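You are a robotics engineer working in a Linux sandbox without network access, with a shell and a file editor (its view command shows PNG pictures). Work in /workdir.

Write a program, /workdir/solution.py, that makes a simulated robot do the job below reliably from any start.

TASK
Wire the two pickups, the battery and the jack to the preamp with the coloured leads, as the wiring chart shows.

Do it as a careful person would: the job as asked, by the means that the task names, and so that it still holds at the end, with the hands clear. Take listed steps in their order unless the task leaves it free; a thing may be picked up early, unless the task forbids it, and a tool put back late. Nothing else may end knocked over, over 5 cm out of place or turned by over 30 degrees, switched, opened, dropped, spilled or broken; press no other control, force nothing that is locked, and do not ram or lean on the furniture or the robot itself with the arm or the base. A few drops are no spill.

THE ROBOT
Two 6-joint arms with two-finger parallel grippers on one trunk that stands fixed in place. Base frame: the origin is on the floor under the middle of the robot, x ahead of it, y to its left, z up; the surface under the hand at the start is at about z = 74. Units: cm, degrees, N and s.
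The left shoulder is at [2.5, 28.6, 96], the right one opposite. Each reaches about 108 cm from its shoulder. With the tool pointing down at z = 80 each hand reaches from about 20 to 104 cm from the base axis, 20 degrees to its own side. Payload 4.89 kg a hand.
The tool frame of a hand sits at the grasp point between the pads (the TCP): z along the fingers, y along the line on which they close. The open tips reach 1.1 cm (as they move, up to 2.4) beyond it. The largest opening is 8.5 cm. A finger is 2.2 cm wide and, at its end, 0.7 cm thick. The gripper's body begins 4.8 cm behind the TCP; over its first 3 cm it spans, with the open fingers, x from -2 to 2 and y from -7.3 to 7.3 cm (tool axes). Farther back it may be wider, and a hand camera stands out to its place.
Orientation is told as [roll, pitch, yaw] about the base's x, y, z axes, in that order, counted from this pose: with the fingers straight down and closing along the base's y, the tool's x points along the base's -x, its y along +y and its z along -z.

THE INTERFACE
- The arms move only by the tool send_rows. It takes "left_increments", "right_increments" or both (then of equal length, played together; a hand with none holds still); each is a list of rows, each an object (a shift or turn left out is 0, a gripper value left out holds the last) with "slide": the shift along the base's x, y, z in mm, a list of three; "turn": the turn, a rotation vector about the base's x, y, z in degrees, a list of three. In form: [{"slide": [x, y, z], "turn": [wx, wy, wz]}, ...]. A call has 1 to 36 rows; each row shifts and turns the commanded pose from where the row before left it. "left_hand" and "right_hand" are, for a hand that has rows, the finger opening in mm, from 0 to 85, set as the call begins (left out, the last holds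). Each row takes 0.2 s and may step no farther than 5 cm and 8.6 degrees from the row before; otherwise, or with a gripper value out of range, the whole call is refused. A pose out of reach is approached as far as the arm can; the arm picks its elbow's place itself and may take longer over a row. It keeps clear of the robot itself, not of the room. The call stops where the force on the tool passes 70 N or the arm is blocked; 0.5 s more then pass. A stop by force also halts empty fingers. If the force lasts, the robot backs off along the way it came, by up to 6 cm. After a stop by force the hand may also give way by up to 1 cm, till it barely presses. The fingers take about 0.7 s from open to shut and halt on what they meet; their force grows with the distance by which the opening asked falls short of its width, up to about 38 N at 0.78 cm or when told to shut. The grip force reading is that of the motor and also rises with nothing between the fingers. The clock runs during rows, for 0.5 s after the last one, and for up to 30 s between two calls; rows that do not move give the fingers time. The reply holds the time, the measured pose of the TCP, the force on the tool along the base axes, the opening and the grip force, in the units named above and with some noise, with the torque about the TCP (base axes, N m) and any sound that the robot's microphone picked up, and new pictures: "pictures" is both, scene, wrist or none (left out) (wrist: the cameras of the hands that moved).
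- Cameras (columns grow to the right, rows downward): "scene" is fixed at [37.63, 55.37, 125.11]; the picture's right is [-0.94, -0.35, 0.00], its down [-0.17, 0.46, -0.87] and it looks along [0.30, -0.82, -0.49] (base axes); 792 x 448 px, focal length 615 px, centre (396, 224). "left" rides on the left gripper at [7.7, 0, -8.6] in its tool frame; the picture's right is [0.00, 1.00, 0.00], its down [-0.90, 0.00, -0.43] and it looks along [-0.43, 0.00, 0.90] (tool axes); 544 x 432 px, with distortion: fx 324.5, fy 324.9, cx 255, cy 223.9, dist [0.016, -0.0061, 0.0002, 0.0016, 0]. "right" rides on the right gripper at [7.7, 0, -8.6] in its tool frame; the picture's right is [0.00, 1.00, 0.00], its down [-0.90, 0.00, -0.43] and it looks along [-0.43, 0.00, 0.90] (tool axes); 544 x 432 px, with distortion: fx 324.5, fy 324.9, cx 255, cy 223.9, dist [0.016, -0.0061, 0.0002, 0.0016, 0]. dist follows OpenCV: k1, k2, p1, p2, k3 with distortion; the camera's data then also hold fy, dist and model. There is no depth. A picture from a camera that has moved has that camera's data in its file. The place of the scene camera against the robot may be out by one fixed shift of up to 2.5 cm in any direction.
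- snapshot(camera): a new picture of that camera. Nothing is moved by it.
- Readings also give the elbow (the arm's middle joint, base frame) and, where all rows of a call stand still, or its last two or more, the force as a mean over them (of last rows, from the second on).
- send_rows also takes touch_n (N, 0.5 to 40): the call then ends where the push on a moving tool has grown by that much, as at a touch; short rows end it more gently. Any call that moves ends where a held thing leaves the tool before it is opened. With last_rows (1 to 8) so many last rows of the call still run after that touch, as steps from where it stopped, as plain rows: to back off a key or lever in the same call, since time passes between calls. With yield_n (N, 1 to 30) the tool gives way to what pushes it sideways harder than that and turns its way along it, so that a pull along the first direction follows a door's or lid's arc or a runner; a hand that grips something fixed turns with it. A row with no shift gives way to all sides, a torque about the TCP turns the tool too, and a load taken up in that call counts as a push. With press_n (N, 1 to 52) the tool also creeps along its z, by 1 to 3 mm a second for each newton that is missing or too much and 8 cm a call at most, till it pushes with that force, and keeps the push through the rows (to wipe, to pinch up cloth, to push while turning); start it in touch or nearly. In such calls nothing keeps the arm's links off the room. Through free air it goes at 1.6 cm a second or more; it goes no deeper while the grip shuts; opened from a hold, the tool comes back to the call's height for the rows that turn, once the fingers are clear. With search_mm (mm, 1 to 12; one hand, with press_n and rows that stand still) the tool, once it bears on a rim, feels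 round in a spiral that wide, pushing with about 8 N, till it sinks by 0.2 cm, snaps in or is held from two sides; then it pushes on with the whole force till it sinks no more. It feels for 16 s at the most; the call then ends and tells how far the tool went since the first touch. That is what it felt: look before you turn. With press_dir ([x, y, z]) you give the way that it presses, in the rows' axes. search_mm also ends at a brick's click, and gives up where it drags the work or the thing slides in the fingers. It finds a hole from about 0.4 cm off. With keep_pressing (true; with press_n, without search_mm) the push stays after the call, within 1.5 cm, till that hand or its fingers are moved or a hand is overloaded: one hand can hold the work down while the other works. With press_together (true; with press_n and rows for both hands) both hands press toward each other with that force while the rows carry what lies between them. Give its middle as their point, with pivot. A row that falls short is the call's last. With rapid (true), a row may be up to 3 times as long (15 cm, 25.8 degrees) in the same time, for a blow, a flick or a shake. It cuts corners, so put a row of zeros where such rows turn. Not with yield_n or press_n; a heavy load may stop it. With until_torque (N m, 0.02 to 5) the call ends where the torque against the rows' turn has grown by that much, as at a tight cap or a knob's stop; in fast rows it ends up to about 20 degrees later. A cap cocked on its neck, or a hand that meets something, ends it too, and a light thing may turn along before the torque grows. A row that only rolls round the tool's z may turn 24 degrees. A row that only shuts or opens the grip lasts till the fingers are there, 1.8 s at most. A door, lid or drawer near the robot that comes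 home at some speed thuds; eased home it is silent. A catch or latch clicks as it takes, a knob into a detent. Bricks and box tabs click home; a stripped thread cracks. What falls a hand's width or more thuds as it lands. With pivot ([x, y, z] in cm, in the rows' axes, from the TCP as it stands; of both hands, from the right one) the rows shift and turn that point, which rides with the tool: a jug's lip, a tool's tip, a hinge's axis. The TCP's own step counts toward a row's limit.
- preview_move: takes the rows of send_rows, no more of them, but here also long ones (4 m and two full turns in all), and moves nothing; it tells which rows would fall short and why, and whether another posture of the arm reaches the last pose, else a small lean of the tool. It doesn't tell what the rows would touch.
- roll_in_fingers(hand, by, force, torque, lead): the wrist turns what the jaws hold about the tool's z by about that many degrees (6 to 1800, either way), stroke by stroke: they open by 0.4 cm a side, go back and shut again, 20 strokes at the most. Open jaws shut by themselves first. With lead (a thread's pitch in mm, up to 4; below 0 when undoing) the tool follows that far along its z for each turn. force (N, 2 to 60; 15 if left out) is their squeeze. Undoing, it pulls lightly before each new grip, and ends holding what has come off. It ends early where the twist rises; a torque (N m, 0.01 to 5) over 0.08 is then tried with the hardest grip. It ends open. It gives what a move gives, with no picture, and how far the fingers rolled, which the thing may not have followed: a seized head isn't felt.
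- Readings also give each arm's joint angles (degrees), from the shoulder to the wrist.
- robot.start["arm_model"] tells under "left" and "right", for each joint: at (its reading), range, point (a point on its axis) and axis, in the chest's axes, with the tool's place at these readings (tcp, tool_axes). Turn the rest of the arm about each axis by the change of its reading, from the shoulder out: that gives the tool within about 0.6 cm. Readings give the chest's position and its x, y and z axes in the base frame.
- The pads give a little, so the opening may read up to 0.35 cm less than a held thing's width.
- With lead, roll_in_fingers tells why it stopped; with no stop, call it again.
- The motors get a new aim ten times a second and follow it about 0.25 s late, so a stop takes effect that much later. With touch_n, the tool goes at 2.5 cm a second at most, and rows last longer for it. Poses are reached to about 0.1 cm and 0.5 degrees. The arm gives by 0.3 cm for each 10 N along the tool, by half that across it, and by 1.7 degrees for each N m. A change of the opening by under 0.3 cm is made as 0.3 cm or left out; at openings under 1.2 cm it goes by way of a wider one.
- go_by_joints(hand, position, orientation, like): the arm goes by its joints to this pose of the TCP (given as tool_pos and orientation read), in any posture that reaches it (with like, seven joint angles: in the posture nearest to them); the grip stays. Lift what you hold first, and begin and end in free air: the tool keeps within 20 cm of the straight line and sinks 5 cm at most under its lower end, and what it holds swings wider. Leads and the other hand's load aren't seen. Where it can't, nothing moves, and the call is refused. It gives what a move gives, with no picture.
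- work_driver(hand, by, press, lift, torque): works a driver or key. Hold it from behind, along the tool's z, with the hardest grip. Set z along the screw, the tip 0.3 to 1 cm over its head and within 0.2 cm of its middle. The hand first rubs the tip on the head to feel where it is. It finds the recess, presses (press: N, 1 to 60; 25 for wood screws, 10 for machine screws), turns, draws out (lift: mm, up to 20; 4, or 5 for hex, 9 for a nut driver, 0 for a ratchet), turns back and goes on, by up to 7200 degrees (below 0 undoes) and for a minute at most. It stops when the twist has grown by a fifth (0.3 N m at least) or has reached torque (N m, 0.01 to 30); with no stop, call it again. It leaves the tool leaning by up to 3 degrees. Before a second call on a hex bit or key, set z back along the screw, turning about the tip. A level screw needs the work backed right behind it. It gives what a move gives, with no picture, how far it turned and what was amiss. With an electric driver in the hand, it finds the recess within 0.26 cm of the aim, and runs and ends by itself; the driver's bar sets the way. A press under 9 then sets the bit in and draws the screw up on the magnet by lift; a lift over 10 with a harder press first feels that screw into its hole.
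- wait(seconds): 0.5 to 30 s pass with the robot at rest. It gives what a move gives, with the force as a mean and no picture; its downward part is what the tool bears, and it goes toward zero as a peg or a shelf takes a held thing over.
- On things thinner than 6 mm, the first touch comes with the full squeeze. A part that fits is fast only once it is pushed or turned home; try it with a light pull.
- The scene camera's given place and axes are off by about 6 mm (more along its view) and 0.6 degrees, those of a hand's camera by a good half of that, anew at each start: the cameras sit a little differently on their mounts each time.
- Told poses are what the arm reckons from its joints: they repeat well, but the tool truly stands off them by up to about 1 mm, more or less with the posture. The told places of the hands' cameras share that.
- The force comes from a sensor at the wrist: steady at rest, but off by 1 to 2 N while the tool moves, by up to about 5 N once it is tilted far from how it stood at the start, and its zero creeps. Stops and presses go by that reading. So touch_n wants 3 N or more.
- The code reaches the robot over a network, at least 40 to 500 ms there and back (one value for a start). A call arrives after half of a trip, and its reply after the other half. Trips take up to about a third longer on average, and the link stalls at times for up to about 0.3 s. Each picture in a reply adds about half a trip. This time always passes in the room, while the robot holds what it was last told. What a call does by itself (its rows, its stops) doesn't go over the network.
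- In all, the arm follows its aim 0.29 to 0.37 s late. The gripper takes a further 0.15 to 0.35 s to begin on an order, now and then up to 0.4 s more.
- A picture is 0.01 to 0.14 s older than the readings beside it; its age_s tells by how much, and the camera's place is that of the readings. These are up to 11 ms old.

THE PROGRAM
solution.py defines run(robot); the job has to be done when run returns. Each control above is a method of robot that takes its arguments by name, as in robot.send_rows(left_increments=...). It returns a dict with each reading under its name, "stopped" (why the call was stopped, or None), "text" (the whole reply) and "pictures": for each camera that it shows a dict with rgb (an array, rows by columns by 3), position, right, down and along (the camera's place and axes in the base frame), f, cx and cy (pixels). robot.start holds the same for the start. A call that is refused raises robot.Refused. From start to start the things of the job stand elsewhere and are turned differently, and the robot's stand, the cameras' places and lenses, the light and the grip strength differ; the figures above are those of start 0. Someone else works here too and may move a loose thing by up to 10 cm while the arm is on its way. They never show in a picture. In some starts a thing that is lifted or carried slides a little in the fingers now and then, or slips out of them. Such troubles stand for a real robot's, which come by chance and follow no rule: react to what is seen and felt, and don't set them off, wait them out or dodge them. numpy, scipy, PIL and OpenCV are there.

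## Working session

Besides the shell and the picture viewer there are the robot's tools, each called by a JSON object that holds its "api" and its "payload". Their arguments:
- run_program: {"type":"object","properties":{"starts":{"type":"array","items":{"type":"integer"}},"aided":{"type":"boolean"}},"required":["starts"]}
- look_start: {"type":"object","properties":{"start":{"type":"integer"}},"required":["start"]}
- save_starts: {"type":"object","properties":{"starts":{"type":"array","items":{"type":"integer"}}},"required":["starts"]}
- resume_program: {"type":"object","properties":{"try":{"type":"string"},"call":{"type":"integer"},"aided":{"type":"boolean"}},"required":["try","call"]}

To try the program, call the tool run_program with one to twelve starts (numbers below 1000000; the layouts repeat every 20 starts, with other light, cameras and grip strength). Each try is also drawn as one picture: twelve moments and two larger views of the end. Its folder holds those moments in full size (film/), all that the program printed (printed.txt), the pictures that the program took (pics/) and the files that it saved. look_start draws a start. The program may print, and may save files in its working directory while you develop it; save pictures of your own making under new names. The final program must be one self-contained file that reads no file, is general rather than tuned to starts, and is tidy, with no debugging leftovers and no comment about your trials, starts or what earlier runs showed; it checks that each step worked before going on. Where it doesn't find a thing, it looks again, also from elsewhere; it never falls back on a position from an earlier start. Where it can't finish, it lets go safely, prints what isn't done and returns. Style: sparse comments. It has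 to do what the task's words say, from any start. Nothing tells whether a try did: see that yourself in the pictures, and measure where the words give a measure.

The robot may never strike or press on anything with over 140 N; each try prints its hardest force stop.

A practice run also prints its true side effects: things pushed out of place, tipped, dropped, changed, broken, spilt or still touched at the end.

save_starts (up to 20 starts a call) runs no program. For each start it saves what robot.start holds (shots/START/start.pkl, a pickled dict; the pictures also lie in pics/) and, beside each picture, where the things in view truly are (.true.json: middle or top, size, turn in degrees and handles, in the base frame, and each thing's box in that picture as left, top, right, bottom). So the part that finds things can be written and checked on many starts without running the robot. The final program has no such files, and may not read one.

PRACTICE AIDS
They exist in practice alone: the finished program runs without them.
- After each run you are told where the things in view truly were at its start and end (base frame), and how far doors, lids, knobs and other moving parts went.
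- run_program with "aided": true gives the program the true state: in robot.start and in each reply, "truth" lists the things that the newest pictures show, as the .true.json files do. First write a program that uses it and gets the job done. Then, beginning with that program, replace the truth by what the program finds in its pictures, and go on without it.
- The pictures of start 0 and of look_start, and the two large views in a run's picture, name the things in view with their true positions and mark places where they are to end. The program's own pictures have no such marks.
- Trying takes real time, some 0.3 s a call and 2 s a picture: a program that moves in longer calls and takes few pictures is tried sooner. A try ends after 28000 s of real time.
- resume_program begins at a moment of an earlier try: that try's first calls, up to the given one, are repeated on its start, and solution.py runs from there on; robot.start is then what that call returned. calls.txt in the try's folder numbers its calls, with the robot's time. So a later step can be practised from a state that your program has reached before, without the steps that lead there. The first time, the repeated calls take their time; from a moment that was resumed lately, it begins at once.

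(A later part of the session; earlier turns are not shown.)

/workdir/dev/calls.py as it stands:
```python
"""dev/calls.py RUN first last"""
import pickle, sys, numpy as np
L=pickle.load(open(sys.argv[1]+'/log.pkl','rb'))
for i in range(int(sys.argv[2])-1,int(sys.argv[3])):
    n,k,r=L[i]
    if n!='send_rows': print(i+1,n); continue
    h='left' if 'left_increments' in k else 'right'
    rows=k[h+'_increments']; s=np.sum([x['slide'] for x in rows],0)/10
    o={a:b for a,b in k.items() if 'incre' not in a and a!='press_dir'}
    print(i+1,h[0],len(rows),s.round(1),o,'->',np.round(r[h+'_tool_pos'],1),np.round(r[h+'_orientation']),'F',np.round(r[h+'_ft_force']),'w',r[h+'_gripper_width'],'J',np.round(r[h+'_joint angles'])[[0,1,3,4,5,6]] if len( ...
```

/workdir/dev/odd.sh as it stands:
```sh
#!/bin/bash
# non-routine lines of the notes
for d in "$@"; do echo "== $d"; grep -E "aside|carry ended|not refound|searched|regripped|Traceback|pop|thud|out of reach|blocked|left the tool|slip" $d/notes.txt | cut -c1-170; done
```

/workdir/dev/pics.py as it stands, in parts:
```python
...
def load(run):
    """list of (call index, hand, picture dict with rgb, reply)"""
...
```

{"api": "run_program", "payload": {"starts": [90,94,95,96,97,98,99,85], "aided": true}}

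```text
start 90: the program ran to its end; ended at 909 s after 276 calls; force stops 0; side effects: none; picture: runs/021_start90/film.png
truly, at the start (base frame, cm): green lead middle [68.3, -19.8, 74.2]; green plug middle [79.0, -16.4, 74.5], turned -84.0 degrees; green plug middle [79.5, -21.1, 74.5], turned -84.0 degrees; red lead middle [66.8, -10.9, 74.2]; red plug middle [76.0, -4.5, 74.5], turned -67.0 degrees; red plug middle [77.8, -8.9, 74.5], turned -67.0 degrees; yellow lead middle [69.5, 21.1, 74.2]; yellow plug middle [80.1, 24.6, 74.5], turned -84.0 degrees; yellow plug middle [80.6, 19.8, 74.5], turned -84.0 degrees; blue lead middle [70.6, 4.3, 74.2]; blue plug middle [80.5, 9.5, 74.5], turned -75.0 degrees; blue plug middle [81.8, 4.8, 74.5], turned -75.0 degrees; knurled ring nut middle [72.4, 33.5, 75.8], turned 90.0 degrees; knurled ring nut middle [76.8, 33.5, 75.8], turned 90.0 degrees; brass washer middle [72.4, 39.1, 75.7], turned 90.0 degrees; brass washer middle [76.8, 39.1, 75.7], turned 90.0 degrees
truly, at the end (base frame, cm): green lead middle [74.7, 9.8, 75.5]; green plug middle [85.3, 13.5, 77.3], turned -90.0 degrees; green plug middle [85.4, 5.1, 77.2], turned -90.0 degrees; red lead middle [75.9, 12.2, 75.4]; red plug middle [85.4, 22.5, 77.3], turned -90.0 degrees; red plug middle [85.4, 1.7, 77.3], turned -90.0 degrees; yellow lead middle [75.9, -11.6, 75.4]; yellow plug middle [85.4, -1.7, 77.3], turned -90.0 degrees; yellow plug middle [85.4, -22.2, 77.3], turned -90.0 degrees; blue lead middle [74.8, -8.8, 75.4]; blue plug middle [85.4, -5.1, 77.3], turned -90.0 degrees; blue plug middle [85.4, -13.5, 77.3], turned -90.0 degrees; wiring chart middle [104.2, -1.3, 87.3], turned -93.0 degrees; brass base plate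 middle [68.3, -66.5, 76.6], turned -90.0 degrees; knurled ring nut middle [76.8, 33.5, 75.8], turned 90.0 degrees; knurled ring nut middle [81.2, 33.5, 75.8], turned 90.0 degrees
All four leads are connected.
276 calls 102 pictures 12 scenes

start 94: the program ran to its end; ended at 826 s after 239 calls; force stops 0; side effects: none; picture: runs/021_start94/film.png
truly, at the start (base frame, cm): green lead middle [65.0, -26.4, 74.2]; green plug middle [73.6, -19.2, 74.5], turned -63.0 degrees; green plug middle [75.8, -23.5, 74.5], turned -63.0 degrees; red lead middle [61.3, -15.0, 74.2]; red plug middle [70.8, -9.2, 74.5], turned -71.0 degrees; red plug middle [72.4, -13.7, 74.5], turned -71.0 degrees; yellow lead middle [62.9, 15.8, 74.2]; yellow plug middle [74.0, 15.1, 74.5], turned -106.0 degrees; yellow plug middle [72.7, 10.5, 74.5], turned -106.0 degrees; blue lead middle [60.6, 1.9, 74.2]; blue plug middle [71.6, -0.5, 74.5], turned -115.0 degrees; blue plug middle [69.5, -4.9, 74.5], turned -115.0 degrees; knurled ring nut middle [67.4, 28.5, 75.8], turned 90.0 degrees; knurled ring nut middle [71.8, 28.5, 75.8], turned 90.0 degrees; brass washer middle [67.4, 34.1, 75.7], turned 90.0 degrees; knurled ring nut middle [76.2, 28.5, 75.8], turned 90.0 degrees
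truly, at the end (base frame, cm): green lead middle [69.8, 4.8, 75.5]; green plug middle [80.4, 8.5, 77.3], turned -90.0 degrees; green plug middle [80.4, 0.1, 77.3], turned -90.0 degrees; red lead middle [70.9, 7.2, 75.4]; red plug middle [80.4, 17.5, 77.3], turned -90.0 degrees; red plug middle [80.4, -3.3, 77.3], turned -90.0 degrees; yellow lead middle [70.9, -17.0, 75.4]; yellow plug middle [80.4, -6.7, 77.3], turned -90.0 degrees; yellow plug middle [80.4, -27.2, 77.3], turned -90.0 degrees; blue lead middle [69.8, -15.0, 75.5]; blue plug middle [80.4, -10.1, 77.3], turned -90.0 degrees; blue plug middle [80.4, -18.5, 77.3], turned -90.0 degrees; wiring chart middle [98.4, -7.8, 87.3], turned -90.0 degrees; brass base plate middle [63.3, -71.5, 76.6], turned -90.0 degrees; knurled ring nut middle [67.4, 28.5, 75.8], turned 90.0 degrees; knurled ring nut middle [71.8, 28.5, 75.8], turned 90.0 degrees
All four leads are connected.
239 calls 88 pictures 10 scenes

start 95: the program ran to its end; ended at 797 s after 239 calls; force stops 0; side effects: none; picture: runs/021_start95/film.png
truly, at the start (base frame, cm): green lead middle [53.6, -18.3, 74.2]; green plug middle [64.7, -17.1, 74.5], turned -96.0 degrees; green plug middle [64.2, -21.8, 74.5], turned -96.0 degrees; red lead middle [53.7, -11.7, 74.3]; red plug middle [63.6, -6.5, 74.5], turned -70.0 degrees; red plug middle [64.7, -10.6, 74.5], turned -74.0 degrees; yellow lead middle [56.0, 13.2, 74.4]; yellow plug middle [65.3, 17.3, 74.5], turned 120.0 degrees; yellow plug middle [66.9, 12.6, 74.5], turned 84.0 degrees; blue lead middle [60.0, 4.3, 74.2]; blue plug middle [71.1, 6.4, 74.5], turned -88.0 degrees; blue plug middle [70.9, 1.7, 74.5], turned -92.0 degrees; knurled ring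 nut middle [66.8, 28.5, 75.8], turned 90.0 degrees; knurled ring nut middle [62.4, 28.5, 75.8], turned 90.0 degrees; knurled ring nut middle [71.2, 28.5, 75.8], turned 90.0 degrees; hex jack nut middle [75.6, 28.5, 75.8], turned 90.0 degrees
truly, at the end (base frame, cm): green lead middle [64.8, 4.8, 75.5]; green plug middle [75.4, 8.5, 77.3], turned -90.0 degrees; green plug middle [75.4, 0.1, 77.3], turned -90.0 degrees; red lead middle [66.0, 7.1, 75.4]; red plug middle [75.4, 17.5, 77.3], turned -90.0 degrees; red plug middle [75.4, -3.3, 77.3], turned -90.0 degrees; yellow lead middle [66.8, -17.1, 76.3]; yellow plug middle [75.4, -6.7, 77.3], turned 90.0 degrees; yellow plug middle [75.4, -27.2, 77.3], turned 96.0 degrees; blue lead middle [64.9, -14.9, 75.3]; blue plug middle [75.4, -10.1, 77.3], turned -90.0 degrees; blue plug middle [75.4, -18.5, 77.3], turned -90.0 degrees; wiring chart middle [93.6, -1.3, 87.3], turned -91.0 degrees; brass base plate middle [58.3, -71.5, 76.6], turned -90.0 degrees; alnico bar middle [65.8, -71.5, 75.8], turned -90.0 degrees; knurled ring nut middle [66.8, 28.5, 75.8], turned 90.0 degrees
All four leads are connected.
239 calls 88 pictures 10 scenes

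start 96: the program ran to its end; ended at 789 s after 241 calls; force stops 0; side effects: none; picture: runs/021_start96/film.png
truly, at the start (base frame, cm): green lead middle [53.0, -12.2, 74.2]; green plug middle [64.1, -10.8, 74.5], turned -95.0 degrees; green plug middle [63.6, -15.6, 74.5], turned -95.0 degrees; red lead middle [51.6, -4.9, 74.2]; red plug middle [61.8, -0.4, 74.5], turned -79.0 degrees; red plug middle [62.7, -5.1, 74.5], turned -79.0 degrees; yellow lead middle [46.3, 12.0, 74.2]; yellow plug middle [56.5, 16.5, 74.5], turned -78.0 degrees; yellow plug middle [57.4, 11.8, 74.5], turned -78.0 degrees; blue lead middle [55.7, 8.9, 74.3]; blue plug middle [65.7, 13.2, 74.5], turned -76.0 degrees; blue plug middle [66.9, 8.6, 74.5], turned -76.0 degrees; knurled ring nut middle [57.4, 38.5, 75.8], turned 90.0 degrees; knurled ring nut middle [61.8, 38.5, 75.8], turned 90.0 degrees; knurled ring nut middle [66.2, 38.5, 75.8], turned 90.0 degrees; brass washer middle [57.4, 44.1, 75.7], turned 90.0 degrees
truly, at the end (base frame, cm): green lead middle [59.8, 14.9, 75.5]; green plug middle [70.4, 18.5, 77.3], turned -90.0 degrees; red lead middle [60.9, 17.2, 75.4]; red plug middle [70.4, 27.5, 77.3], turned -90.0 degrees; yellow lead middle [60.9, -7.0, 75.7]; yellow plug middle [70.4, -17.2, 77.3], turned -90.0 degrees; brass base plate middle [53.3, -61.5, 76.6], turned -90.0 degrees; alnico bar middle [60.8, -61.5, 75.8], turned -90.0 degrees; wiring chart middle [90.0, 6.7, 87.3], turned -91.0 degrees; knurled ring nut middle [57.4, 38.5, 75.8], turned 90.0 degrees; knurled ring nut middle [61.8, 38.5, 75.8], turned 90.0 degrees; knurled ring nut middle [66.2, 38.5, 75.8], turned 90.0 degrees
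All four leads are connected.
241 calls 90 pictures 10 scenes

start 97: the program ran to its end; ended at 865 s after 240 calls; force stops 0; side effects: none; picture: runs/021_start97/film.png
truly, at the start (base frame, cm): green lead middle [56.1, -22.4, 74.2]; green plug middle [67.0, -19.9, 74.5], turned -90.0 degrees; green plug middle [67.0, -24.7, 74.5], turned -90.0 degrees; red lead middle [58.1, -9.0, 74.2]; red plug middle [69.1, -11.1, 74.5], turned -113.0 degrees; red plug middle [67.2, -15.6, 74.5], turned -113.0 degrees; yellow lead middle [56.2, 15.2, 74.2]; yellow plug middle [67.0, 18.1, 74.5], turned -88.0 degrees; yellow plug middle [67.2, 13.3, 74.5], turned -88.0 degrees; blue lead middle [54.5, -0.1, 74.2]; blue plug middle [65.4, 2.6, 74.5], turned -88.0 degrees; blue plug middle [65.5, -2.2, 74.5], turned -88.0 degrees; knurled ring nut middle [62.4, 28.5, 75.8], turned 90.0 degrees; knurled ring nut middle [66.8, 28.5, 75.8], turned 90.0 degrees; brass washer middle [62.4, 34.1, 75.7], turned 90.0 degrees; knurled ring nut middle [71.2, 28.5, 75.8], turned 90.0 degrees
truly, at the end (base frame, cm): green lead middle [64.8, 4.8, 75.5]; green plug middle [75.4, 8.5, 77.3], turned -90.0 degrees; green plug middle [75.4, 0.1, 77.3], turned -90.0 degrees; red lead middle [66.0, 7.1, 75.4]; red plug middle [75.4, 17.5, 77.3], turned -90.0 degrees; red plug middle [75.4, -3.3, 77.3], turned -90.0 degrees; yellow lead middle [65.9, -16.8, 75.4]; yellow plug middle [75.4, -6.7, 77.3], turned -90.0 degrees; yellow plug middle [75.4, -27.2, 77.3], turned -90.0 degrees; blue lead middle [64.8, -13.9, 75.5]; blue plug middle [75.4, -10.1, 77.3], turned -90.0 degrees; blue plug middle [75.4, -18.5, 77.3], turned -90.0 degrees; wiring chart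 middle [95.0, -7.7, 87.3], turned -90.0 degrees; brass base plate middle [58.3, -71.5, 76.6], turned -90.0 degrees; alnico bar middle [65.8, -71.5, 75.8], turned -90.0 degrees; knurled ring nut middle [66.8, 28.5, 75.8], turned 90.0 degrees
All four leads are connected.
240 calls 90 pictures 10 scenes

start 98: the program ran to its end; ended at 812 s after 237 calls; force stops 0; side effects: none; picture: runs/021_start98/film.png
truly, at the start (base frame, cm): green lead middle [57.8, -3.7, 74.4]; green plug middle [69.0, -4.9, 74.5], turned -105.0 degrees; green plug middle [67.5, -9.4, 74.5], turned -108.0 degrees; red lead middle [58.4, 2.4, 74.2]; red plug middle [68.0, 8.1, 74.5], turned -72.0 degrees; red plug middle [69.5, 3.6, 74.5], turned -75.0 degrees; yellow lead middle [51.8, 26.3, 74.2]; yellow plug middle [62.9, 27.7, 74.5], turned -95.0 degrees; yellow plug middle [62.5, 23.0, 74.5], turned -95.0 degrees; blue lead middle [55.9, 17.5, 74.2]; blue plug middle [67.1, 17.1, 74.5], turned -104.0 degrees; blue plug middle [65.9, 12.5, 74.5], turned -104.0 degrees; knurled ring nut middle [62.4, 43.5, 75.8], turned 90.0 degrees; brass washer middle [62.4, 49.1, 75.7], turned 90.0 degrees; knurled ring nut middle [66.8, 43.5, 75.8], turned 90.0 degrees; brass washer middle [66.8, 49.1, 75.7], turned 90.0 degrees
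truly, at the end (base frame, cm): green lead middle [64.8, 19.8, 75.5]; green plug middle [75.4, 23.5, 77.3], turned -90.0 degrees; green plug middle [75.4, 15.1, 77.3], turned -90.0 degrees; red lead middle [65.9, 22.2, 75.4]; red plug middle [75.4, 32.5, 77.3], turned -90.0 degrees; red plug middle [75.4, 11.7, 77.3], turned -90.0 degrees; yellow lead middle [65.9, -2.0, 75.4]; yellow plug middle [75.4, 8.3, 77.3], turned -90.0 degrees; yellow plug middle [75.4, -12.2, 77.3], turned -90.0 degrees; blue lead middle [64.8, 0.0, 75.4]; blue plug middle [75.4, 4.9, 77.2], turned -91.0 degrees; blue plug middle [75.4, -3.5, 77.3], turned -90.0 degrees; brass base plate middle [58.3, -56.5, 76.6], turned -90.0 degrees; wiring chart middle [93.6, 7.2, 87.3], turned -89.0 degrees; alnico bar middle [65.8, -56.5, 75.8], turned -90.0 degrees; knurled ring nut middle [62.4, 43.5, 75.8], turned 90.0 degrees
All four leads are connected.
237 calls 88 pictures 10 scenes

start 99: the program ran to its end; ended at 775 s after 233 calls; force stops 0; side effects: none; picture: runs/021_start99/film.png
truly, at the start (base frame, cm): green lead middle [50.1, -15.2, 74.2]; green plug middle [60.6, -11.3, 74.5], turned -82.0 degrees; green plug middle [61.2, -16.0, 74.5], turned -82.0 degrees; red lead middle [57.3, -9.4, 74.2]; red plug middle [66.0, -5.5, 74.5], turned -54.0 degrees; red plug middle [68.8, -9.3, 74.5], turned -54.0 degrees; yellow lead middle [51.2, 10.4, 74.2]; yellow plug middle [62.4, 13.1, 74.5], turned -91.0 degrees; yellow plug middle [61.8, 6.9, 74.5], turned -93.0 degrees; blue lead middle [57.4, 9.5, 74.4]; blue plug middle [69.8, 10.3, 74.5], turned -93.0 degrees; blue plug middle [66.6, 5.4, 74.5], turned -94.0 degrees; knurled ring nut middle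 [62.4, 33.5, 75.8], turned 90.0 degrees; knurled ring nut middle [66.8, 33.5, 75.8], turned 90.0 degrees; brass washer middle [62.4, 39.1, 75.7], turned 90.0 degrees; knurled ring nut middle [71.2, 33.5, 75.8], turned 90.0 degrees
truly, at the end (base frame, cm): green lead middle [64.8, 9.8, 75.5]; green plug middle [75.4, 13.5, 77.3], turned -90.0 degrees; green plug middle [75.4, 5.1, 77.3], turned -90.0 degrees; red lead middle [66.3, 13.4, 75.5]; red plug middle [75.4, 22.5, 77.3], turned -90.0 degrees; red plug middle [75.4, 1.7, 77.3], turned -90.0 degrees; yellow lead middle [65.8, -11.6, 75.7]; yellow plug middle [75.4, -1.7, 77.3], turned -90.0 degrees; yellow plug middle [75.4, -22.2, 77.3], turned -90.0 degrees; blue lead middle [64.9, -9.7, 75.2]; blue plug middle [75.4, -5.1, 77.3], turned -90.0 degrees; blue plug middle [75.4, -13.5, 77.3], turned -90.0 degrees; brass base plate middle [58.3, -66.5, 76.6], turned -90.0 degrees; wiring chart middle [94.2, 0.4, 87.3], turned -88.0 degrees; alnico bar middle [65.8, -66.5, 75.8], turned -90.0 degrees; knurled ring nut middle [62.4, 33.5, 75.8], turned 90.0 degrees
All four leads are connected.
233 calls 88 pictures 10 scenes

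start 85: the program ran to its end; ended at 833 s after 258 calls; force stops 0; side effects: none; picture: runs/021_start85/film.png
truly, at the start (base frame, cm): green lead middle [62.8, -31.2, 74.2]; green plug middle [71.5, -24.2, 74.5], turned -64.0 degrees; green plug middle [73.7, -28.5, 74.5], turned -64.0 degrees; red lead middle [61.1, -16.2, 74.2]; red plug middle [71.2, -11.4, 74.5], turned -77.0 degrees; red plug middle [72.3, -16.1, 74.5], turned -77.0 degrees; yellow lead middle [59.6, 14.5, 74.2]; yellow plug middle [70.7, 14.0, 74.5], turned -105.0 degrees; yellow plug middle [69.5, 9.3, 74.5], turned -105.0 degrees; blue lead middle [63.9, 5.5, 74.2]; blue plug middle [74.4, 1.7, 74.5], turned -122.0 degrees; blue plug middle [71.9, -2.4, 74.5], turned -122.0 degrees; knurled ring nut middle [67.4, 28.5, 75.8], turned 90.0 degrees; knurled ring nut middle [71.8, 28.5, 75.8], turned 90.0 degrees; brass washer middle [67.4, 34.1, 75.7], turned 90.0 degrees; brass washer middle [71.8, 34.1, 75.7], turned 90.0 degrees
truly, at the end (base frame, cm): green lead middle [69.7, 4.8, 75.4]; green plug middle [80.2, 8.5, 77.3], turned -90.0 degrees; green plug middle [80.4, 0.1, 77.2], turned -90.0 degrees; red lead middle [70.9, 7.2, 75.4]; red plug middle [80.4, 17.5, 77.3], turned -90.0 degrees; red plug middle [80.4, -3.3, 77.3], turned -89.0 degrees; yellow lead middle [70.9, -17.0, 75.4]; yellow plug middle [80.4, -6.7, 77.3], turned -90.0 degrees; yellow plug middle [80.4, -27.2, 77.3], turned -90.0 degrees; blue lead middle [69.8, -14.9, 75.5]; blue plug middle [80.4, -10.1, 77.3], turned -90.0 degrees; blue plug middle [80.4, -18.5, 77.3], turned -90.0 degrees; wiring chart middle [99.5, -4.6, 87.3], turned -92.0 degrees; brass base plate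 middle [63.3, -71.5, 76.6], turned -90.0 degrees; knurled ring nut middle [71.8, 28.5, 75.8], turned 90.0 degrees; knurled ring nut middle [76.2, 28.5, 75.8], turned 90.0 degrees
All four leads are connected.
258 calls 94 pictures 10 scenes
```

```bash
cd /workdir && dev/odd.sh runs/021_*; grep -n -E "neck pickup" -A4 runs/021_start85/notes.txt | cut -c1-200 | head -60; grep -h "entered" runs/021_*/notes.txt | awk '{print $(NF-1)}' | sort -n | tr '\n' ' '; echo; grep -h "socket " runs/02[01]_*/notes.txt | awk '{print $NF}' | sort -n | uniq -c | tr '\n' ';'
```

```text
== runs/021_start85
[133 455s] regripped 0.72
== runs/021_start90
[50 178s] aside yellow [-13.38,14.37,0.0,0.0]
[101 371s] searched 0.87 -2.60
[134 462s] aside green [-11.36,-12.65,0.0,0.0]
[161 555s] searched 1.41 -2.80
== runs/021_start94
== runs/021_start95
[97 354s] searched 1.04 -3.80
== runs/021_start96
== runs/021_start97
[159 605s] searched 1.03 -2.20
[203 751s] searched 1.11 -2.40
[224 820s] searched 1.03 -2.50
== runs/021_start98
[80 305s] searched 1.00 -4.00
== runs/021_start99
[80 299s] searched 1.07 -2.10
46:[104 362s] connect green neck pickup right 0.28
47-[107 375s] closer green 0.50 [-10.37,-19.38,0.5,26.41] 0.04 0.00
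48-[110 382s] lowered 0.01
49-[111 383s] gripped 0.99
50-[112 387s] in hand 0.00 -0.03 0.00
--
53:[120 426s] entered neck pickup [0.0,0.01,-0.05] 0.69 [-8.2,-2.2,2.6]
54-[121 429s] pushed 22 1.85
55-[122 431s] pushed 32 1.85
56:[130 449s] socket neck pickup True 0.57
57-[133 455s] regripped 0.72
58-[134 457s] pushed 22 -1.32
59-[135 460s] pushed 40 -0.85
60:[141 475s] socket neck pickup True 0.33
61-[143 480s] SCENE G(-18,-12,-86R) B(-5,-43,-2L)(-36,-62,-140R?) Y
62-[143 480s] connect green preamp NECK right 0.26
63-[145 487s] closer green 0.50 [-17.58,-11.21,0.5,-84.84] 0.08 0.00
64-[148 493s] lowered 0.02
--
119:[255 821s] socket neck pickup True 0.27
120-[257 830s] socket battery True 0.15
-0.09 0.09 0.11 0.15 0.17 0.23 0.25 0.27 0.63 0.64 0.69 0.69 0.69 0.70 0.70 0.71 0.72 0.72 0.72 0.72 0.72 0.72 0.72 0.72 0.73 0.73 0.74 0.75 0.75 0.75 0.76 0.76 0.76 0.76 0.77 0.77 0.77 0.78 0.78 0.79 0.79 0.79 0.80 0.80 0.80 0.80 0.81 0.81 0.81 0.82 0.82 0.82 0.82 0.83 0.83 0.83 0.83 0.84 0.84 0.84 0.84 0.84 0.87 0.90 
      1 -0.18;      1 -0.12;      1 -0.09;      5 -0.06;     13 -0.03;     11 -0.00;     18 0.03;     32 0.06;     17 0.09;     13 0.12;      6 0.15;      3 0.18;      6 0.21;      1 0.24;      1 0.27;      2 0.33;      1 0.57;
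```

```bash
cd /workdir && python3 dev/calls.py runs/021_start85 119 139 j | cut -c1-190; python3 - <<'EOF'
import pickle,numpy as np
L=pickle.load(open('/workdir/runs/021_start85/log.pkl','rb'))
for i in list(range(115,142)):
    r=L[i][2]
    T=[t for t in r.get('truth') or [] if t['name']=='green plug' and t['centre'][2]>76.5]
    if r['pictures']: print(i+1,[(t['centre'],t['tilt'],t['yaw']) for t in T])
for i in (120,121,133,134): print(i+1,L[i][2]['right_wrist_torque'],L[i][2]['right_grip_force'])
EOF
```

```text
119 r 3 [ 0.7  0.  -0.1] {} -> [78.   8.5 79.2] [ 0. -0. -0.] F [-0.  0. -0.] w 0.99 J [ 26.  66.  38. 104.  90.  26.] 
120 r 8 [ 1.4 -0.  -0. ] {'touch_n': 14} -> [79.3  8.5 79.2] [-0.  0. -0.] F [-8. -2.  3.] w 0.99 J [ 26.  69.  32. 101.  90.  26.] 
121 r 16 [ 2.5 -0.   0. ] {'touch_n': 22} -> [80.4  8.6 79. ] [-0.  1. -0.] F [-3. -2.  1.] w 0.99 J [26. 73. 25. 96. 90. 26.] stopped in row 13 (right 
122 r 16 [ 2.5 -0.   0. ] {'touch_n': 32} -> [80.4  8.5 79. ] [ 0.  1. -0.] F [-3. -1.  1.] w 0.99 J [25. 72. 27. 98. 89. 26.] stopped in row 8 (right h
123 r 3 [0. 0. 0.] {} -> [80.4  8.5 79. ] [ 0.  1. -0.] F [-3. -1. -1.] w 0.96 J [26. 72. 27. 98. 90. 26.] 
124 r 4 [0. 0. 0.] {'right_hand': 18.0} -> [80.4  8.5 79. ] [ 0.  0. -0.] F [-4. -2. -1.] w 1.79 J [26. 72. 28. 99. 90. 26.] 
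125 r 2 [0.  0.  5.5] {'touch_n': 6} -> [80.4  8.5 79.2] [ 0.  0. -0.] F [-0.  0.  0.] w 1.89 J [26. 71. 28. 99. 90. 26.] stopped in row 1 (right h
126 r 4 [0. 0. 0.] {'right_hand': 40} -> [80.4  8.4 79.1] [ 0.  0. -0.] F [-4. -3. -0.] w 4.0 J [26. 71. 28. 99. 90. 26.] 
127 r 2 [0.  0.  5.3] {'touch_n': 12} -> [80.5  8.6 84.5] [-0.  1. -0.] F [-0.  0. -0.] w 4.08 J [26. 71. 21. 91. 90. 26.] 
128 r 10 [-19.9   0.5  23.5] {'right_hand': 85.0, 'pictures': 'wrist'} -> [ 60.6   9.  108.1] [ 0. -0.  0.] F [0. 0. 0.] w 8.48 J [33. 35. 53. 88. 90. 33.] 
129 r 9 [ -0.1 -27.   -0. ] {'right_hand': 85.0, 'pictures': 'wrist'} -> [ 60.5 -18.  108. ] [ 0. -0.  0.] F [-0.  0.  0.] w 8.48 J [11. 12. 85. 98. 90. 11.] 
130 r 12 [ 18.6  26.5 -23.5] {'right_hand': 85.0, 'pictures': 'wrist'} -> [79.2  8.5 84.5] [-0. -0.  0.] F [ 0.  0. -0.] w 8.48 J [26. 66. 30. 97. 90. 26.] 
131 r 4 [-2.  0. -1.] {'right_hand': 18.0} -> [77.2  8.5 83.5] [ 0. -0.  0.] F [0. 0. 0.] w 1.76 J [ 26.  63.  39. 102.  90.  27.] 
132 r 2 [-0.  -0.  -4.3] {'touch_n': 4} -> [77.2  8.5 79.2] [-0. -0.  0.] F [0. 0. 0.] w 1.76 J [ 26.  65.  41. 106.  90.  27.] 
133 r 4 [0. 0. 0.] {'right_hand': 0} -> [77.2  8.5 79.2] [-0. -0. -0.] F [ 0. -0.  0.] w 0.72 J [ 26.  65.  41. 106.  90.  27.] 
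134 r 16 [ 2.5 -0.   0. ] {'touch_n': 22} -> [77.2  8.6 79.2] [-0.  1.  0.] F [-0. -0.  0.] w 0.72 J [ 26.  66.  39. 104.  90.  26.] stopped in row 7 (right h
135 r 16 [ 2.5 -0.   0. ] {'touch_n': 40} -> [77.7  8.6 79.2] [-0.  2.  0.] F [ 1. -1.  2.] w 0.77 J [ 26.  68.  35. 100.  89.  26.] stopped in row 12 (right 
136 r 3 [0. 0. 0.] {} -> [77.7  8.6 79.2] [-0.  2.  0.] F [ 2. -1.  3.] w 0.77 J [ 26.  68.  35. 100.  89.  26.] 
137 r 4 [0. 0. 0.] {'right_hand': 18.0} -> [77.6  8.7 79.1] [0. 2. 0.] F [ 0. -0. -0.] w 1.84 J [ 26.  67.  36. 101.  89.  26.] 
138 r 2 [0.  0.  5.4] {'touch_n': 6} -> [77.6  8.6 84.4] [0. 2. 0.] F [ 0.  0. -0.] w 1.84 J [26. 65. 32. 95. 89. 26.] 
139 r 10 [-17.1   0.4  23.5] {'right_hand': 85.0, 'pictures': 'wrist'} -> [ 60.4   9.  108. ] [0. 0. 0.] F [0. 0. 0.] w 8.51 J [33. 35. 54. 88. 90. 33.] 
118 [([77.8, 8.6, 77.3], 90, -90.0)]
128 [([80.0, 8.5, 77.2], 92, -90.0)]
129 [([80.0, 8.5, 77.2], 92, -90.0)]
130 [([80.0, 8.5, 77.2], 92, -90.0)]
139 [([80.2, 8.5, 77.3], 91, -91.0)]
140 [([80.2, 8.5, 77.3], 91, -91.0)]
141 [([80.2, 8.5, 77.3], 91, -91.0)]
142 [([80.2, 8.5, 77.3], 91, -91.0)]
121 [-0.03, 0.1, -0.02] 28.0
122 [-0.07, 0.19, 0.0] 27.9
134 [0.01, 0.06, 0.02] 27.9
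135 [0.04, -0.06, -0.01] 27.8
```

```bash
cd /workdir && cat > dev/pushes.py <<'EOF'
import pickle,sys,re,numpy as np
for run in sys.argv[1:]:
    L=pickle.load(open(run+'/log.pkl','rb'))
    gf=np.median([r[h+'_grip_force'] for n,k,r in L for h in ('left','right') if h+'_grip_force' in r and 0.9<r[h+'_gripper_width']<1.1])
    out=[];lines=open(run+'/notes.txt').read().split('\n')
    for l in lines:
        m=re.match(r'\[(\d+) \d+s\] +(.*)',l)
        if not m: continue
        t=m.group(2)
        if t.startswith('entered'): out.append(' |'+t[8:].split(' [')[0].replace('preamp ','p').replace(' pickup','')[:4]+':')
        elif t.startswith('searched'): out.append('s')
        elif t.startswith('regripped'): out.append(' R')
        elif t.startswith('pushed'): out.append(' %s(%.1f)'%(t.split()[1],float(t.split()[2])))
        elif 'snap' in t: out.append('*')
    print(run[-3:],'%.0f'%gf,''.join(out))
EOF
python3 dev/pushes.py runs/021_* runs/020_* runs/017_* | cut -c1-250
```

```text
t85 28  |batt:* 22(1.9) |p9 V:* 22(1.8) |neck: 22(1.9) 32(1.9) R 22(-1.3) 40(-0.8) |pNEC:* 22(1.9) |jack:* 22(1.7) |pOUT:* 22(1.7) |brid:* 22(1.9) |pBRI:* 22(1.9)
t90 37  |batt:s* 22(1.4) |p9 V:* 22(1.9) |neck:*s |pNEC:* 22(1.7) |pOUT:* 22(1.6) |jack:* 22(1.9) |pBRI:* 22(1.6) |brid:* 22(1.7)
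t94 32  |batt:* 22(2.0) |p9 V:* 22(2.0) |neck:* 22(2.0) |pNEC:* 22(2.0) |jack:* 22(2.0) |pOUT:* 22(2.0) |brid:* 22(2.0) |pBRI:* 22(1.9)
t95 33  |p9 V:* 22(1.9) |batt:s* 22(1.6) |neck:* 22(1.9) |pNEC:* 22(1.9) |brid:* 22(2.0) |pBRI:* 22(2.0) |pOUT:* 22(1.9) |jack:* 22(1.9)
t96 25  |batt:* 22(2.0) |p9 V:* 22(1.6) |neck:* 22(1.6) |pNEC:* 22(1.9) |pBRI:* 22(2.0) |brid:* 22(2.0) |pOUT:* 22(2.0) |jack:* 22(1.9)
t97 29  |p9 V:* 22(2.0) |batt:* 22(1.9) |neck:* 22(1.7) |pNEC:* 22(1.7) |pOUT:s 22(1.4)* 32(2.0) |jack:* 22(1.9) |pBRI:s 22(1.2)* 32(2.0) |brid:s* 22(1.6)
t98 29  |batt:s 22(1.4)* 32(2.0) |p9 V:* 22(2.0) |neck:* 22(2.0) |pNEC:* 22(2.0) |jack:* 22(2.0) |pOUT:* 22(2.0) |brid:* 22(1.9) |pBRI:* 22(2.0)
t99 36  |batt:s* 22(1.5) |p9 V:* 22(1.4) |neck:* 22(1.5) |pNEC:* 22(1.3) |brid:* 22(1.6) |pBRI:* 22(1.5) |pOUT:* 22(1.6) |jack:* 22(1.7)
t80 27  |batt:s 22(1.4)* 32(1.9) |p9 V:* 22(1.4) |neck:s 22(1.2)* 32(2.0) |pNEC:s 22(1.4)* 32(2.0) |brid:* 22(1.6) |pBRI:* 22(1.4) |pOUT:s 22(1.4)* 32(2.0) |jack:* 22(1.6)
t82 34  |batt:*s |p9 V:* 22(1.3) |neck:*s |pNEC:* 22(1.4) |brid:* 22(1.5) |pBRI:* 22(1.6) |pOUT:* 22(1.5) |jack:* 22(1.5)
t83 42  |batt:* 22(1.4) |p9 V:s 22(1.0)* 32(1.9) |neck:s 22(1.1)* 32(1.9) |pNEC:s 22(1.1)* 32(1.9) |jack:*s |pOUT:* 22(1.6) |brid: 22(1.2)* 32(2.0) |pBRI:s 22(1.2)* 32(2.0)
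t84 38  |batt:*s |p9 V:* 22(1.4) |neck:s 22(1.2)* 32(2.0) |pNEC:*s |pOUT: 22(1.3)* 32(1.6) |jack:s 22(1.2)* 32(2.0) |pBRI:* 22(1.4) |brid:s 22(1.4)* 32(1.9)
t85 28  |batt:*s |p9 V:* 22(1.6) |neck:s 22(1.3) 32(1.4) R* 22(-0.9) |pNEC:s 22(1.3)* 32(1.9) |jack:* 22(1.6) |pOUT:* 22(1.5) |brid:s 22(1.5)* 32(2.0) |pBRI:* 22(1.8)
t86 29  |batt:*s |p9 V:* 22(1.5) |neck:* 22(1.6) |pNEC:* 22(1.7) |jack:* 22(1.6) |pOUT:* 22(1.6) |pBRI:* 22(1.6) |brid:s* 22(1.7)
t88 35  |batt:*s |p9 V:s 22(1.5)* 32(2.0) |neck:s 22(1.6)* 32(2.0) |pNEC:*s |jack:* 22(1.8) |pOUT:*s |pBRI:*s |brid:*s
t91 31  |p9 V: 22(1.2)* 32(2.0) |batt:* 22(1.9) |neck:s* 22(1.7) |pNEC:s 22(1.4)* 32(2.0) |jack:s 22(1.4)* 32(1.9) |pOUT:* 22(1.9) |pBRI:*s |brid:*s
t41 25  |p9 V:* 22(1.5) |batt:* 22(1.6) |pNEC: 22(1.1)* 32(2.0) |neck:s 22(1.5)* 32(2.1) |jack:* 22(2.0) |pOUT:* 22(1.6) |pBRI:s 22(0.8) 32(1.9) R* 22(-1.0) |brid:* 22(1.6)
t47 30  |batt:s 22(1.3)* 32(2.0) |p9 V:s 22(1.2)* 32(2.0) |neck:*s |pNEC:*s |pBRI:s 22(1.0) 32(2.0) R* 22(-1.1) |brid:* 22(1.7) |pOUT:* 22(1.5) |jack:* 22(1.6)
t49 31  |batt:* 22(1.3) |p9 V:* 22(1.4) |neck:*s |pNEC:* 22(1.5) |brid:* 22(1.7) |pBRI:* 22(1.5) |pOUT:* 22(1.6) |jack:* 22(2.0)
t50 39  |batt:s 22(1.4)* 32(2.0) |p9 V:* 22(1.6) |neck:* 22(1.4) |pNEC:* 22(1.5) |pOUT:* 22(1.5) |jack:*s |pBRI:* 22(1.5) |brid:*s
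t52 27  |p9 V:s 22(1.4)* 32(1.9) |batt:*s |neck:*s |pNEC:*s |jack:* 22(1.7) |pOUT:* 22(1.7) |brid:s* 22(1.8) |pBRI:* 22(1.6)
t53 27  |p9 V:*s |batt:* 22(1.6) |neck:* 22(1.6) |pNEC:* 22(1.4) |pOUT:*s |jack:s 22(1.5)* 32(1.9) |pBRI:s 22(0.8) 32(2.0) R 22(-1.2)* 40(-0.6) |brid:*s
```

```bash
cd /workdir
grep -h entered runs/021_*/notes.txt | awk '{print $(NF-1), $NF}' | sort -n | tail -22 | tr '\n' ' '; sed -n 128,132p runs/021_start85/calls.txt | cut -c1-150
cat > solution.py <<'EOF'
import numpy as np
def run(robot):
    def go(d, n=1, rest=3, **k):
        rows=[{"slide":[10*x/n for x in d]}]*n+[{"slide":[0,0,0]}]*rest
        r=robot.send_rows(right_increments=rows, **k)
        print(d, np.round(r["right_tool_pos"],2), r["right_orientation"], np.round(r.get("right_mean force", r["right_ft_force"]),1), r["right_gripper_width"], [l for l in r["text"].split("\n") if l.startswith("heard")], (r["stopped"] or "")[:30])
        return r
    go([-2,0,-1.0],4,right_hand=18); go([0,0,-4.3],4); go([0,0,0],1,4,right_hand=0)
    go([0.3,0,0])
    for k in range(13):
        r=go([0.1,0,0])
        if "snap" in r["text"]: break
    for k in range(10):
        r=go([-0.1,0,0])
        if "pop" in r["text"]: break
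EOF
```

```text
0.80 [-4.0,-1.8,3.8] 0.80 [-5.4,-0.1,2.2] 0.80 [-6.2,1.8,3.1] 0.80 [-6.8,-1.8,2.7] 0.81 [-3.4,1.9,1.1] 0.81 [-4.6,-3.0,0.2] 0.81 [-5.2,0.2,3.5] 0.82 [-4.9,-1.9,2.2] 0.82 [-5.4,-2.1,0.2] 0.82 [-5.7,-1.1,0.5] 0.82 [-7.6,1.3,3.5] 0.83 [-4.1,-1.9,1.0] 0.83 [-4.3,0.8,2.8] 0.83 [-5.1,-1.7,0.7] 0.83 [-6.5,0.6,3.3] 0.84 [-4.0,0.2,3.3] 0.84 [-5.0,-3.6,3.0] 0.84 [-5.1,-0.2,1.8] 0.84 [-5.4,-0.5,3.0] 0.84 [-7.5,0.9,4.5] 0.87 [-4.6,-0.2,0.3] 0.90 [-4.1,-1.6,2.2] 128 443.2 s send_rows
129 445.8 s send_rows
130 449.1 s send_rows
131 450.7 s send_rows
132 453.2 s send_rows
```

{"api": "resume_program", "payload": {"try": "021_start85", "call": 130, "aided": true}}

```text
start 85: the program ran to its end; ended at 493 s after 27 calls; force stops 0; side effects: wr green lead a is still touched; picture: runs/022_start85/film.png
truly, at the start (base frame, cm): green lead middle [62.8, -31.2, 74.2]; green plug middle [71.5, -24.2, 74.5], turned -64.0 degrees; green plug middle [73.7, -28.5, 74.5], turned -64.0 degrees; red lead middle [61.1, -16.2, 74.2]; red plug middle [71.2, -11.4, 74.5], turned -77.0 degrees; red plug middle [72.3, -16.1, 74.5], turned -77.0 degrees; yellow lead middle [59.6, 14.5, 74.2]; yellow plug middle [70.7, 14.0, 74.5], turned -105.0 degrees; yellow plug middle [69.5, 9.3, 74.5], turned -105.0 degrees; blue lead middle [63.9, 5.5, 74.2]; blue plug middle [74.4, 1.7, 74.5], turned -122.0 degrees; blue plug middle [71.9, -2.4, 74.5], turned -122.0 degrees; knurled ring nut middle [67.4, 28.5, 75.8], turned 90.0 degrees; knurled ring nut middle [71.8, 28.5, 75.8], turned 90.0 degrees; brass washer middle [67.4, 34.1, 75.7], turned 90.0 degrees; brass washer middle [71.8, 34.1, 75.7], turned 90.0 degrees
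truly, at the end (base frame, cm): green lead middle [66.1, 0.4, 74.8]; green plug middle [80.0, 8.5, 77.2], turned -91.0 degrees; green plug middle [64.0, -16.8, 74.5], turned -176.0 degrees; red lead middle [70.9, 7.2, 75.4]; red plug middle [80.4, 17.5, 77.3], turned -90.0 degrees; red plug middle [80.4, -3.3, 77.3], turned -90.0 degrees; yellow lead middle [58.7, -58.6, 74.2]; yellow plug middle [40.5, -55.8, 74.5], turned 83.0 degrees; yellow plug middle [76.9, -56.0, 74.5], turned -90.0 degrees; blue lead middle [58.5, -50.6, 74.2]; blue plug middle [40.0, -48.0, 74.5], turned 83.0 degrees; blue plug middle [76.9, -47.9, 74.5], turned -90.0 degrees; knurled ring nut middle [76.2, 28.5, 75.8], turned 90.0 degrees; hex jack nut middle [80.6, 28.5, 75.8], turned 90.0 degrees; knurled ring nut middle [71.8, 28.5, 75.8], turned 90.0 degrees; knurled ring nut middle [67.4, 28.5, 75.8], turned 90.0 degrees
[-2, 0, -1.0] [77.16  8.44 83.49] [0.0, -0.2, 0.0] [ 0.5  0.2 -0.1] 1.76 [] 
[0, 0, -4.3] [77.19  8.46 79.19] [0.0, -0.2, 0.0] [0.  0.4 0.2] 1.76 [] 
[0, 0, 0] [77.19  8.45 79.19] [0.0, -0.2, -0.1] [0.1 0.2 0.3] 0.72 [] 
[0.3, 0, 0] [77.21  8.54 79.21] [-0.1, 0.3, -0.1] [-9.3 -1.7  1.2] 0.72 [] 
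[0.1, 0, 0] [77.22  8.57 79.21] [-0.2, 0.5, -0.1] [-11.8  -2.4   1.6] 0.72 [] 
[0.1, 0, 0] [77.22  8.56 79.21] [-0.1, 0.5, 0.0] [-12.6  -1.    1.7] 0.72 [] 
[0.1, 0, 0] [77.23  8.57 79.21] [-0.1, 0.6, 0.0] [-15.4  -2.    2.2] 0.72 [] 
[0.1, 0, 0] [77.23  8.58 79.21] [-0.2, 0.8, -0.1] [-18.6  -3.4   2.9] 0.72 [] 
[0.1, 0, 0] [77.24  8.58 79.21] [-0.2, 1.0, 0.0] [-22.1  -2.9   3.4] 0.72 [] 
[0.1, 0, 0] [77.24  8.61 79.2 ] [-0.2, 1.2, 0.0] [-24.9  -3.8   3.9] 0.72 [] 
[0.1, 0, 0] [77.26  8.61 79.19] [-0.2, 1.3, 0.1] [-27.5  -2.9   4.6] 0.72 [] 
[0.1, 0, 0] [77.35  8.58 79.17] [-0.2, 1.4, 0.1] [-27.8  -3.4   4.7] 0.77 [] 
[0.1, 0, 0] [77.42  8.61 79.13] [-0.3, 1.4, 0.0] [-28.5  -3.8   4.7] 0.77 [] 
[0.1, 0, 0] [77.43  8.61 79.13] [-0.3, 1.5, 0.0] [-30.5  -4.2   3.5] 0.77 [] 
[0.1, 0, 0] [77.45  8.62 79.13] [-0.4, 1.7, 0.0] [-33.9  -5.6   3.4] 0.77 [] 
[0.1, 0, 0] [77.47  8.62 79.13] [-0.3, 1.8, 0.1] [-36.4  -4.6   3.7] 0.8 [] 
[0.1, 0, 0] [77.5   8.62 79.12] [-0.4, 2.0, 0.0] [-38.8  -5.3   4.3] 0.8 [] 
[-0.1, 0, 0] [77.5   8.62 79.11] [-0.3, 1.9, 0.0] [-36.7  -4.4   3.9] 0.8 [] 
[-0.1, 0, 0] [77.49  8.62 79.11] [-0.3, 1.7, 0.0] [-34.1  -4.9   3.3] 0.8 [] 
[-0.1, 0, 0] [77.49  8.62 79.11] [-0.3, 1.6, 0.0] [-31.2  -4.4   3. ] 0.8 [] 
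[-0.1, 0, 0] [77.49  8.61 79.11] [-0.2, 1.4, 0.1] [-27.6  -2.8   3. ] 0.8 [] 
[-0.1, 0, 0] [77.48  8.6  79.11] [-0.1, 1.3, 0.1] [-24.1  -1.2   2.8] 0.8 [] 
[-0.1, 0, 0] [77.48  8.6  79.11] [-0.2, 1.1, 0.1] [-21.2  -2.2   2.2] 0.8 [] 
[-0.1, 0, 0] [77.47  8.59 79.11] [-0.1, 1.0, 0.1] [-18.7  -1.3   1.4] 0.8 [] 
[-0.1, 0, 0] [77.47  8.59 79.11] [-0.1, 0.8, 0.0] [-15.8  -2.1   0.7] 0.8 [] 
[-0.1, 0, 0] [77.46  8.58 79.11] [-0.1, 0.6, 0.1] [-12.3  -0.8   0.1] 0.8 [] 
[-0.1, 0, 0] [77.46  8.57 79.12] [0.0, 0.5, 0.1] [-8.8  0.7  0.2] 0.8 []
```

```bash
cd /workdir && python3 - <<'EOF'
s=open('solution.py').read()
s=s[:s.index("    go([0.3,0,0])")]+'''    r=go([0.3,0,0])
    for k in range(14):
        f=np.array(r["right_mean force"])
        r=go([0.1,round(0.02*f[1],3),round(0.02*f[2],3)])
        if "snap" in r["text"]: break
    print(r["right_wrist_torque"])
    for k in range(12):
        r=go([-0.2,0,0])
        if "pop" in r["text"]: break
'''
open('solution.py','w').write(s)
EOF
```

```text
(no output)
```

{"api": "resume_program", "payload": {"try": "021_start85", "call": 130}}

```text
start 85: the program ran to its end; ended at 487 s after 23 calls; force stops 0; side effects: wr green lead is still touched; picture: runs/023_start85/film.png
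truly, at the start (base frame, cm): green lead middle [62.8, -31.2, 74.2]; green plug middle [71.5, -24.2, 74.5], turned -64.0 degrees; green plug middle [73.7, -28.5, 74.5], turned -64.0 degrees; red lead middle [61.1, -16.2, 74.2]; red plug middle [71.2, -11.4, 74.5], turned -77.0 degrees; red plug middle [72.3, -16.1, 74.5], turned -77.0 degrees; yellow lead middle [59.6, 14.5, 74.2]; yellow plug middle [70.7, 14.0, 74.5], turned -105.0 degrees; yellow plug middle [69.5, 9.3, 74.5], turned -105.0 degrees; blue lead middle [63.9, 5.5, 74.2]; blue plug middle [74.4, 1.7, 74.5], turned -122.0 degrees; blue plug middle [71.9, -2.4, 74.5], turned -122.0 degrees; knurled ring nut middle [67.4, 28.5, 75.8], turned 90.0 degrees; knurled ring nut middle [71.8, 28.5, 75.8], turned 90.0 degrees; brass washer middle [67.4, 34.1, 75.7], turned 90.0 degrees; brass washer middle [71.8, 34.1, 75.7], turned 90.0 degrees
truly, at the end (base frame, cm): green lead middle [66.2, 0.5, 74.9]; green plug middle [80.4, 8.4, 77.3], turned -88.0 degrees; green plug middle [64.0, -16.8, 74.5], turned -177.0 degrees; red lead middle [70.9, 7.2, 75.4]; red plug middle [80.4, 17.5, 77.3], turned -90.0 degrees; red plug middle [80.4, -3.3, 77.3], turned -90.0 degrees; yellow lead middle [58.7, -58.6, 74.2]; yellow plug middle [40.5, -55.8, 74.5], turned 83.0 degrees; yellow plug middle [76.9, -56.0, 74.5], turned -90.0 degrees; blue lead middle [58.5, -50.6, 74.2]; blue plug middle [40.0, -48.0, 74.5], turned 83.0 degrees; wiring chart middle [99.5, -4.6, 87.3], turned -92.0 degrees; brass washer middle [76.2, 34.1, 75.7], turned 90.0 degrees; brass washer middle [80.6, 34.1, 75.7], turned 90.0 degrees; brass washer middle [71.8, 34.1, 75.7], turned 90.0 degrees; bare control plate middle [82.0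, 50.0, 75.8], turned -90.0 degrees
[-2, 0, -1.0] [77.16  8.46 83.47] [-0.1, -0.1, 0.0] [ 0.5  0.3 -0. ] 1.76 [] 
[0, 0, -4.3] [77.19  8.48 79.19] [-0.1, -0.1, 0.0] [-0.   0.4  0.1] 1.76 [] 
[0, 0, 0] [77.19  8.47 79.2 ] [-0.1, -0.1, -0.1] [0.  0.1 0.3] 0.72 [] 
[0.3, 0, 0] [77.21  8.53 79.21] [-0.1, 0.4, -0.1] [-8.9 -1.   1.2] 0.72 [] 
[0.1, np.float64(-0.02), np.float64(0.023)] [77.21  8.53 79.21] [-0.1, 0.5, 0.0] [-12.3  -0.8   1.6] 0.72 [] 
[0.1, np.float64(-0.017), np.float64(0.031)] [77.22  8.53 79.21] [-0.1, 0.6, 0.0] [-12.2  -0.6   1.6] 0.72 [] 
[0.1, np.float64(-0.013), np.float64(0.031)] [77.2   8.57 79.23] [-0.2, 0.7, 0.0] [-15.2  -1.8   2.2] 0.72 [] 
[0.1, np.float64(-0.036), np.float64(0.045)] [77.21  8.58 79.23] [-0.1, 0.9, 0.0] [-18.2  -0.9   1. ] 0.72 [] 
[0.1, np.float64(-0.018), np.float64(0.02)] [77.22  8.57 79.24] [-0.1, 1.1, 0.1] [-21.7  -0.3   1.4] 0.72 [] 
[0.1, np.float64(-0.006), np.float64(0.028)] [77.23  8.58 79.24] [-0.2, 1.3, 0.1] [-24.4  -1.3   2. ] 0.72 [] 
[0.1, np.float64(-0.025), np.float64(0.041)] [77.61  8.52 79.24] [-0.1, 1.0, 0.2] [-17.7   0.8   0. ] 0.72 ['heard: snap'] 
[0.0, 0.32, 0.06]
[-0.2, 0, 0] [77.6   8.51 79.22] [0.0, 0.7, 0.2] [-12.8   1.3  -0.2] 0.72 [] 
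[-0.2, 0, 0] [77.58  8.48 79.32] [0.0, 0.4, 0.2] [-5.9  1.8 -1.1] 0.72 [] 
[-0.2, 0, 0] [77.57  8.43 79.37] [0.0, 0.1, 0.1] [-1.4  2.3 -1.6] 0.72 [] 
[-0.2, 0, 0] [77.57  8.41 79.35] [0.1, -0.3, 0.1] [ 4.2  3.6 -1.5] 0.72 [] 
[-0.2, 0, 0] [77.55  8.39 79.35] [0.1, -0.7, 0.0] [10.8  4.6 -1.9] 0.72 [] 
[-0.2, 0, 0] [77.53  8.37 79.36] [0.2, -0.8, 0.0] [13.2  5.2 -2.7] 0.72 [] 
[-0.2, 0, 0] [77.27  8.36 79.39] [0.1, -0.8, 0.0] [13.   4.3 -3.1] 0.67 [] 
[-0.2, 0, 0] [77.01  8.36 79.38] [0.1, -0.8, 0.0] [12.9  4.5 -3.3] 0.61 [] 
[-0.2, 0, 0] [76.85  8.36 79.4 ] [0.1, -0.8, 0.0] [12.9  4.  -3.2] 0.56 [] 
[-0.2, 0, 0] [76.55  8.34 79.43] [0.0, -0.6, -0.1] [ 8.7  2.1 -1.5] 0.29 [] 
[-0.2, 0, 0] [76.48  8.3  79.41] [0.0, -0.8, -0.1] [12.5  2.6 -1.8] 0.29 [] 
[-0.2, 0, 0] [76.39  8.28 79.48] [0.1, -1.0, -0.1] [15.   3.2 -2.9] 0.29 []
```

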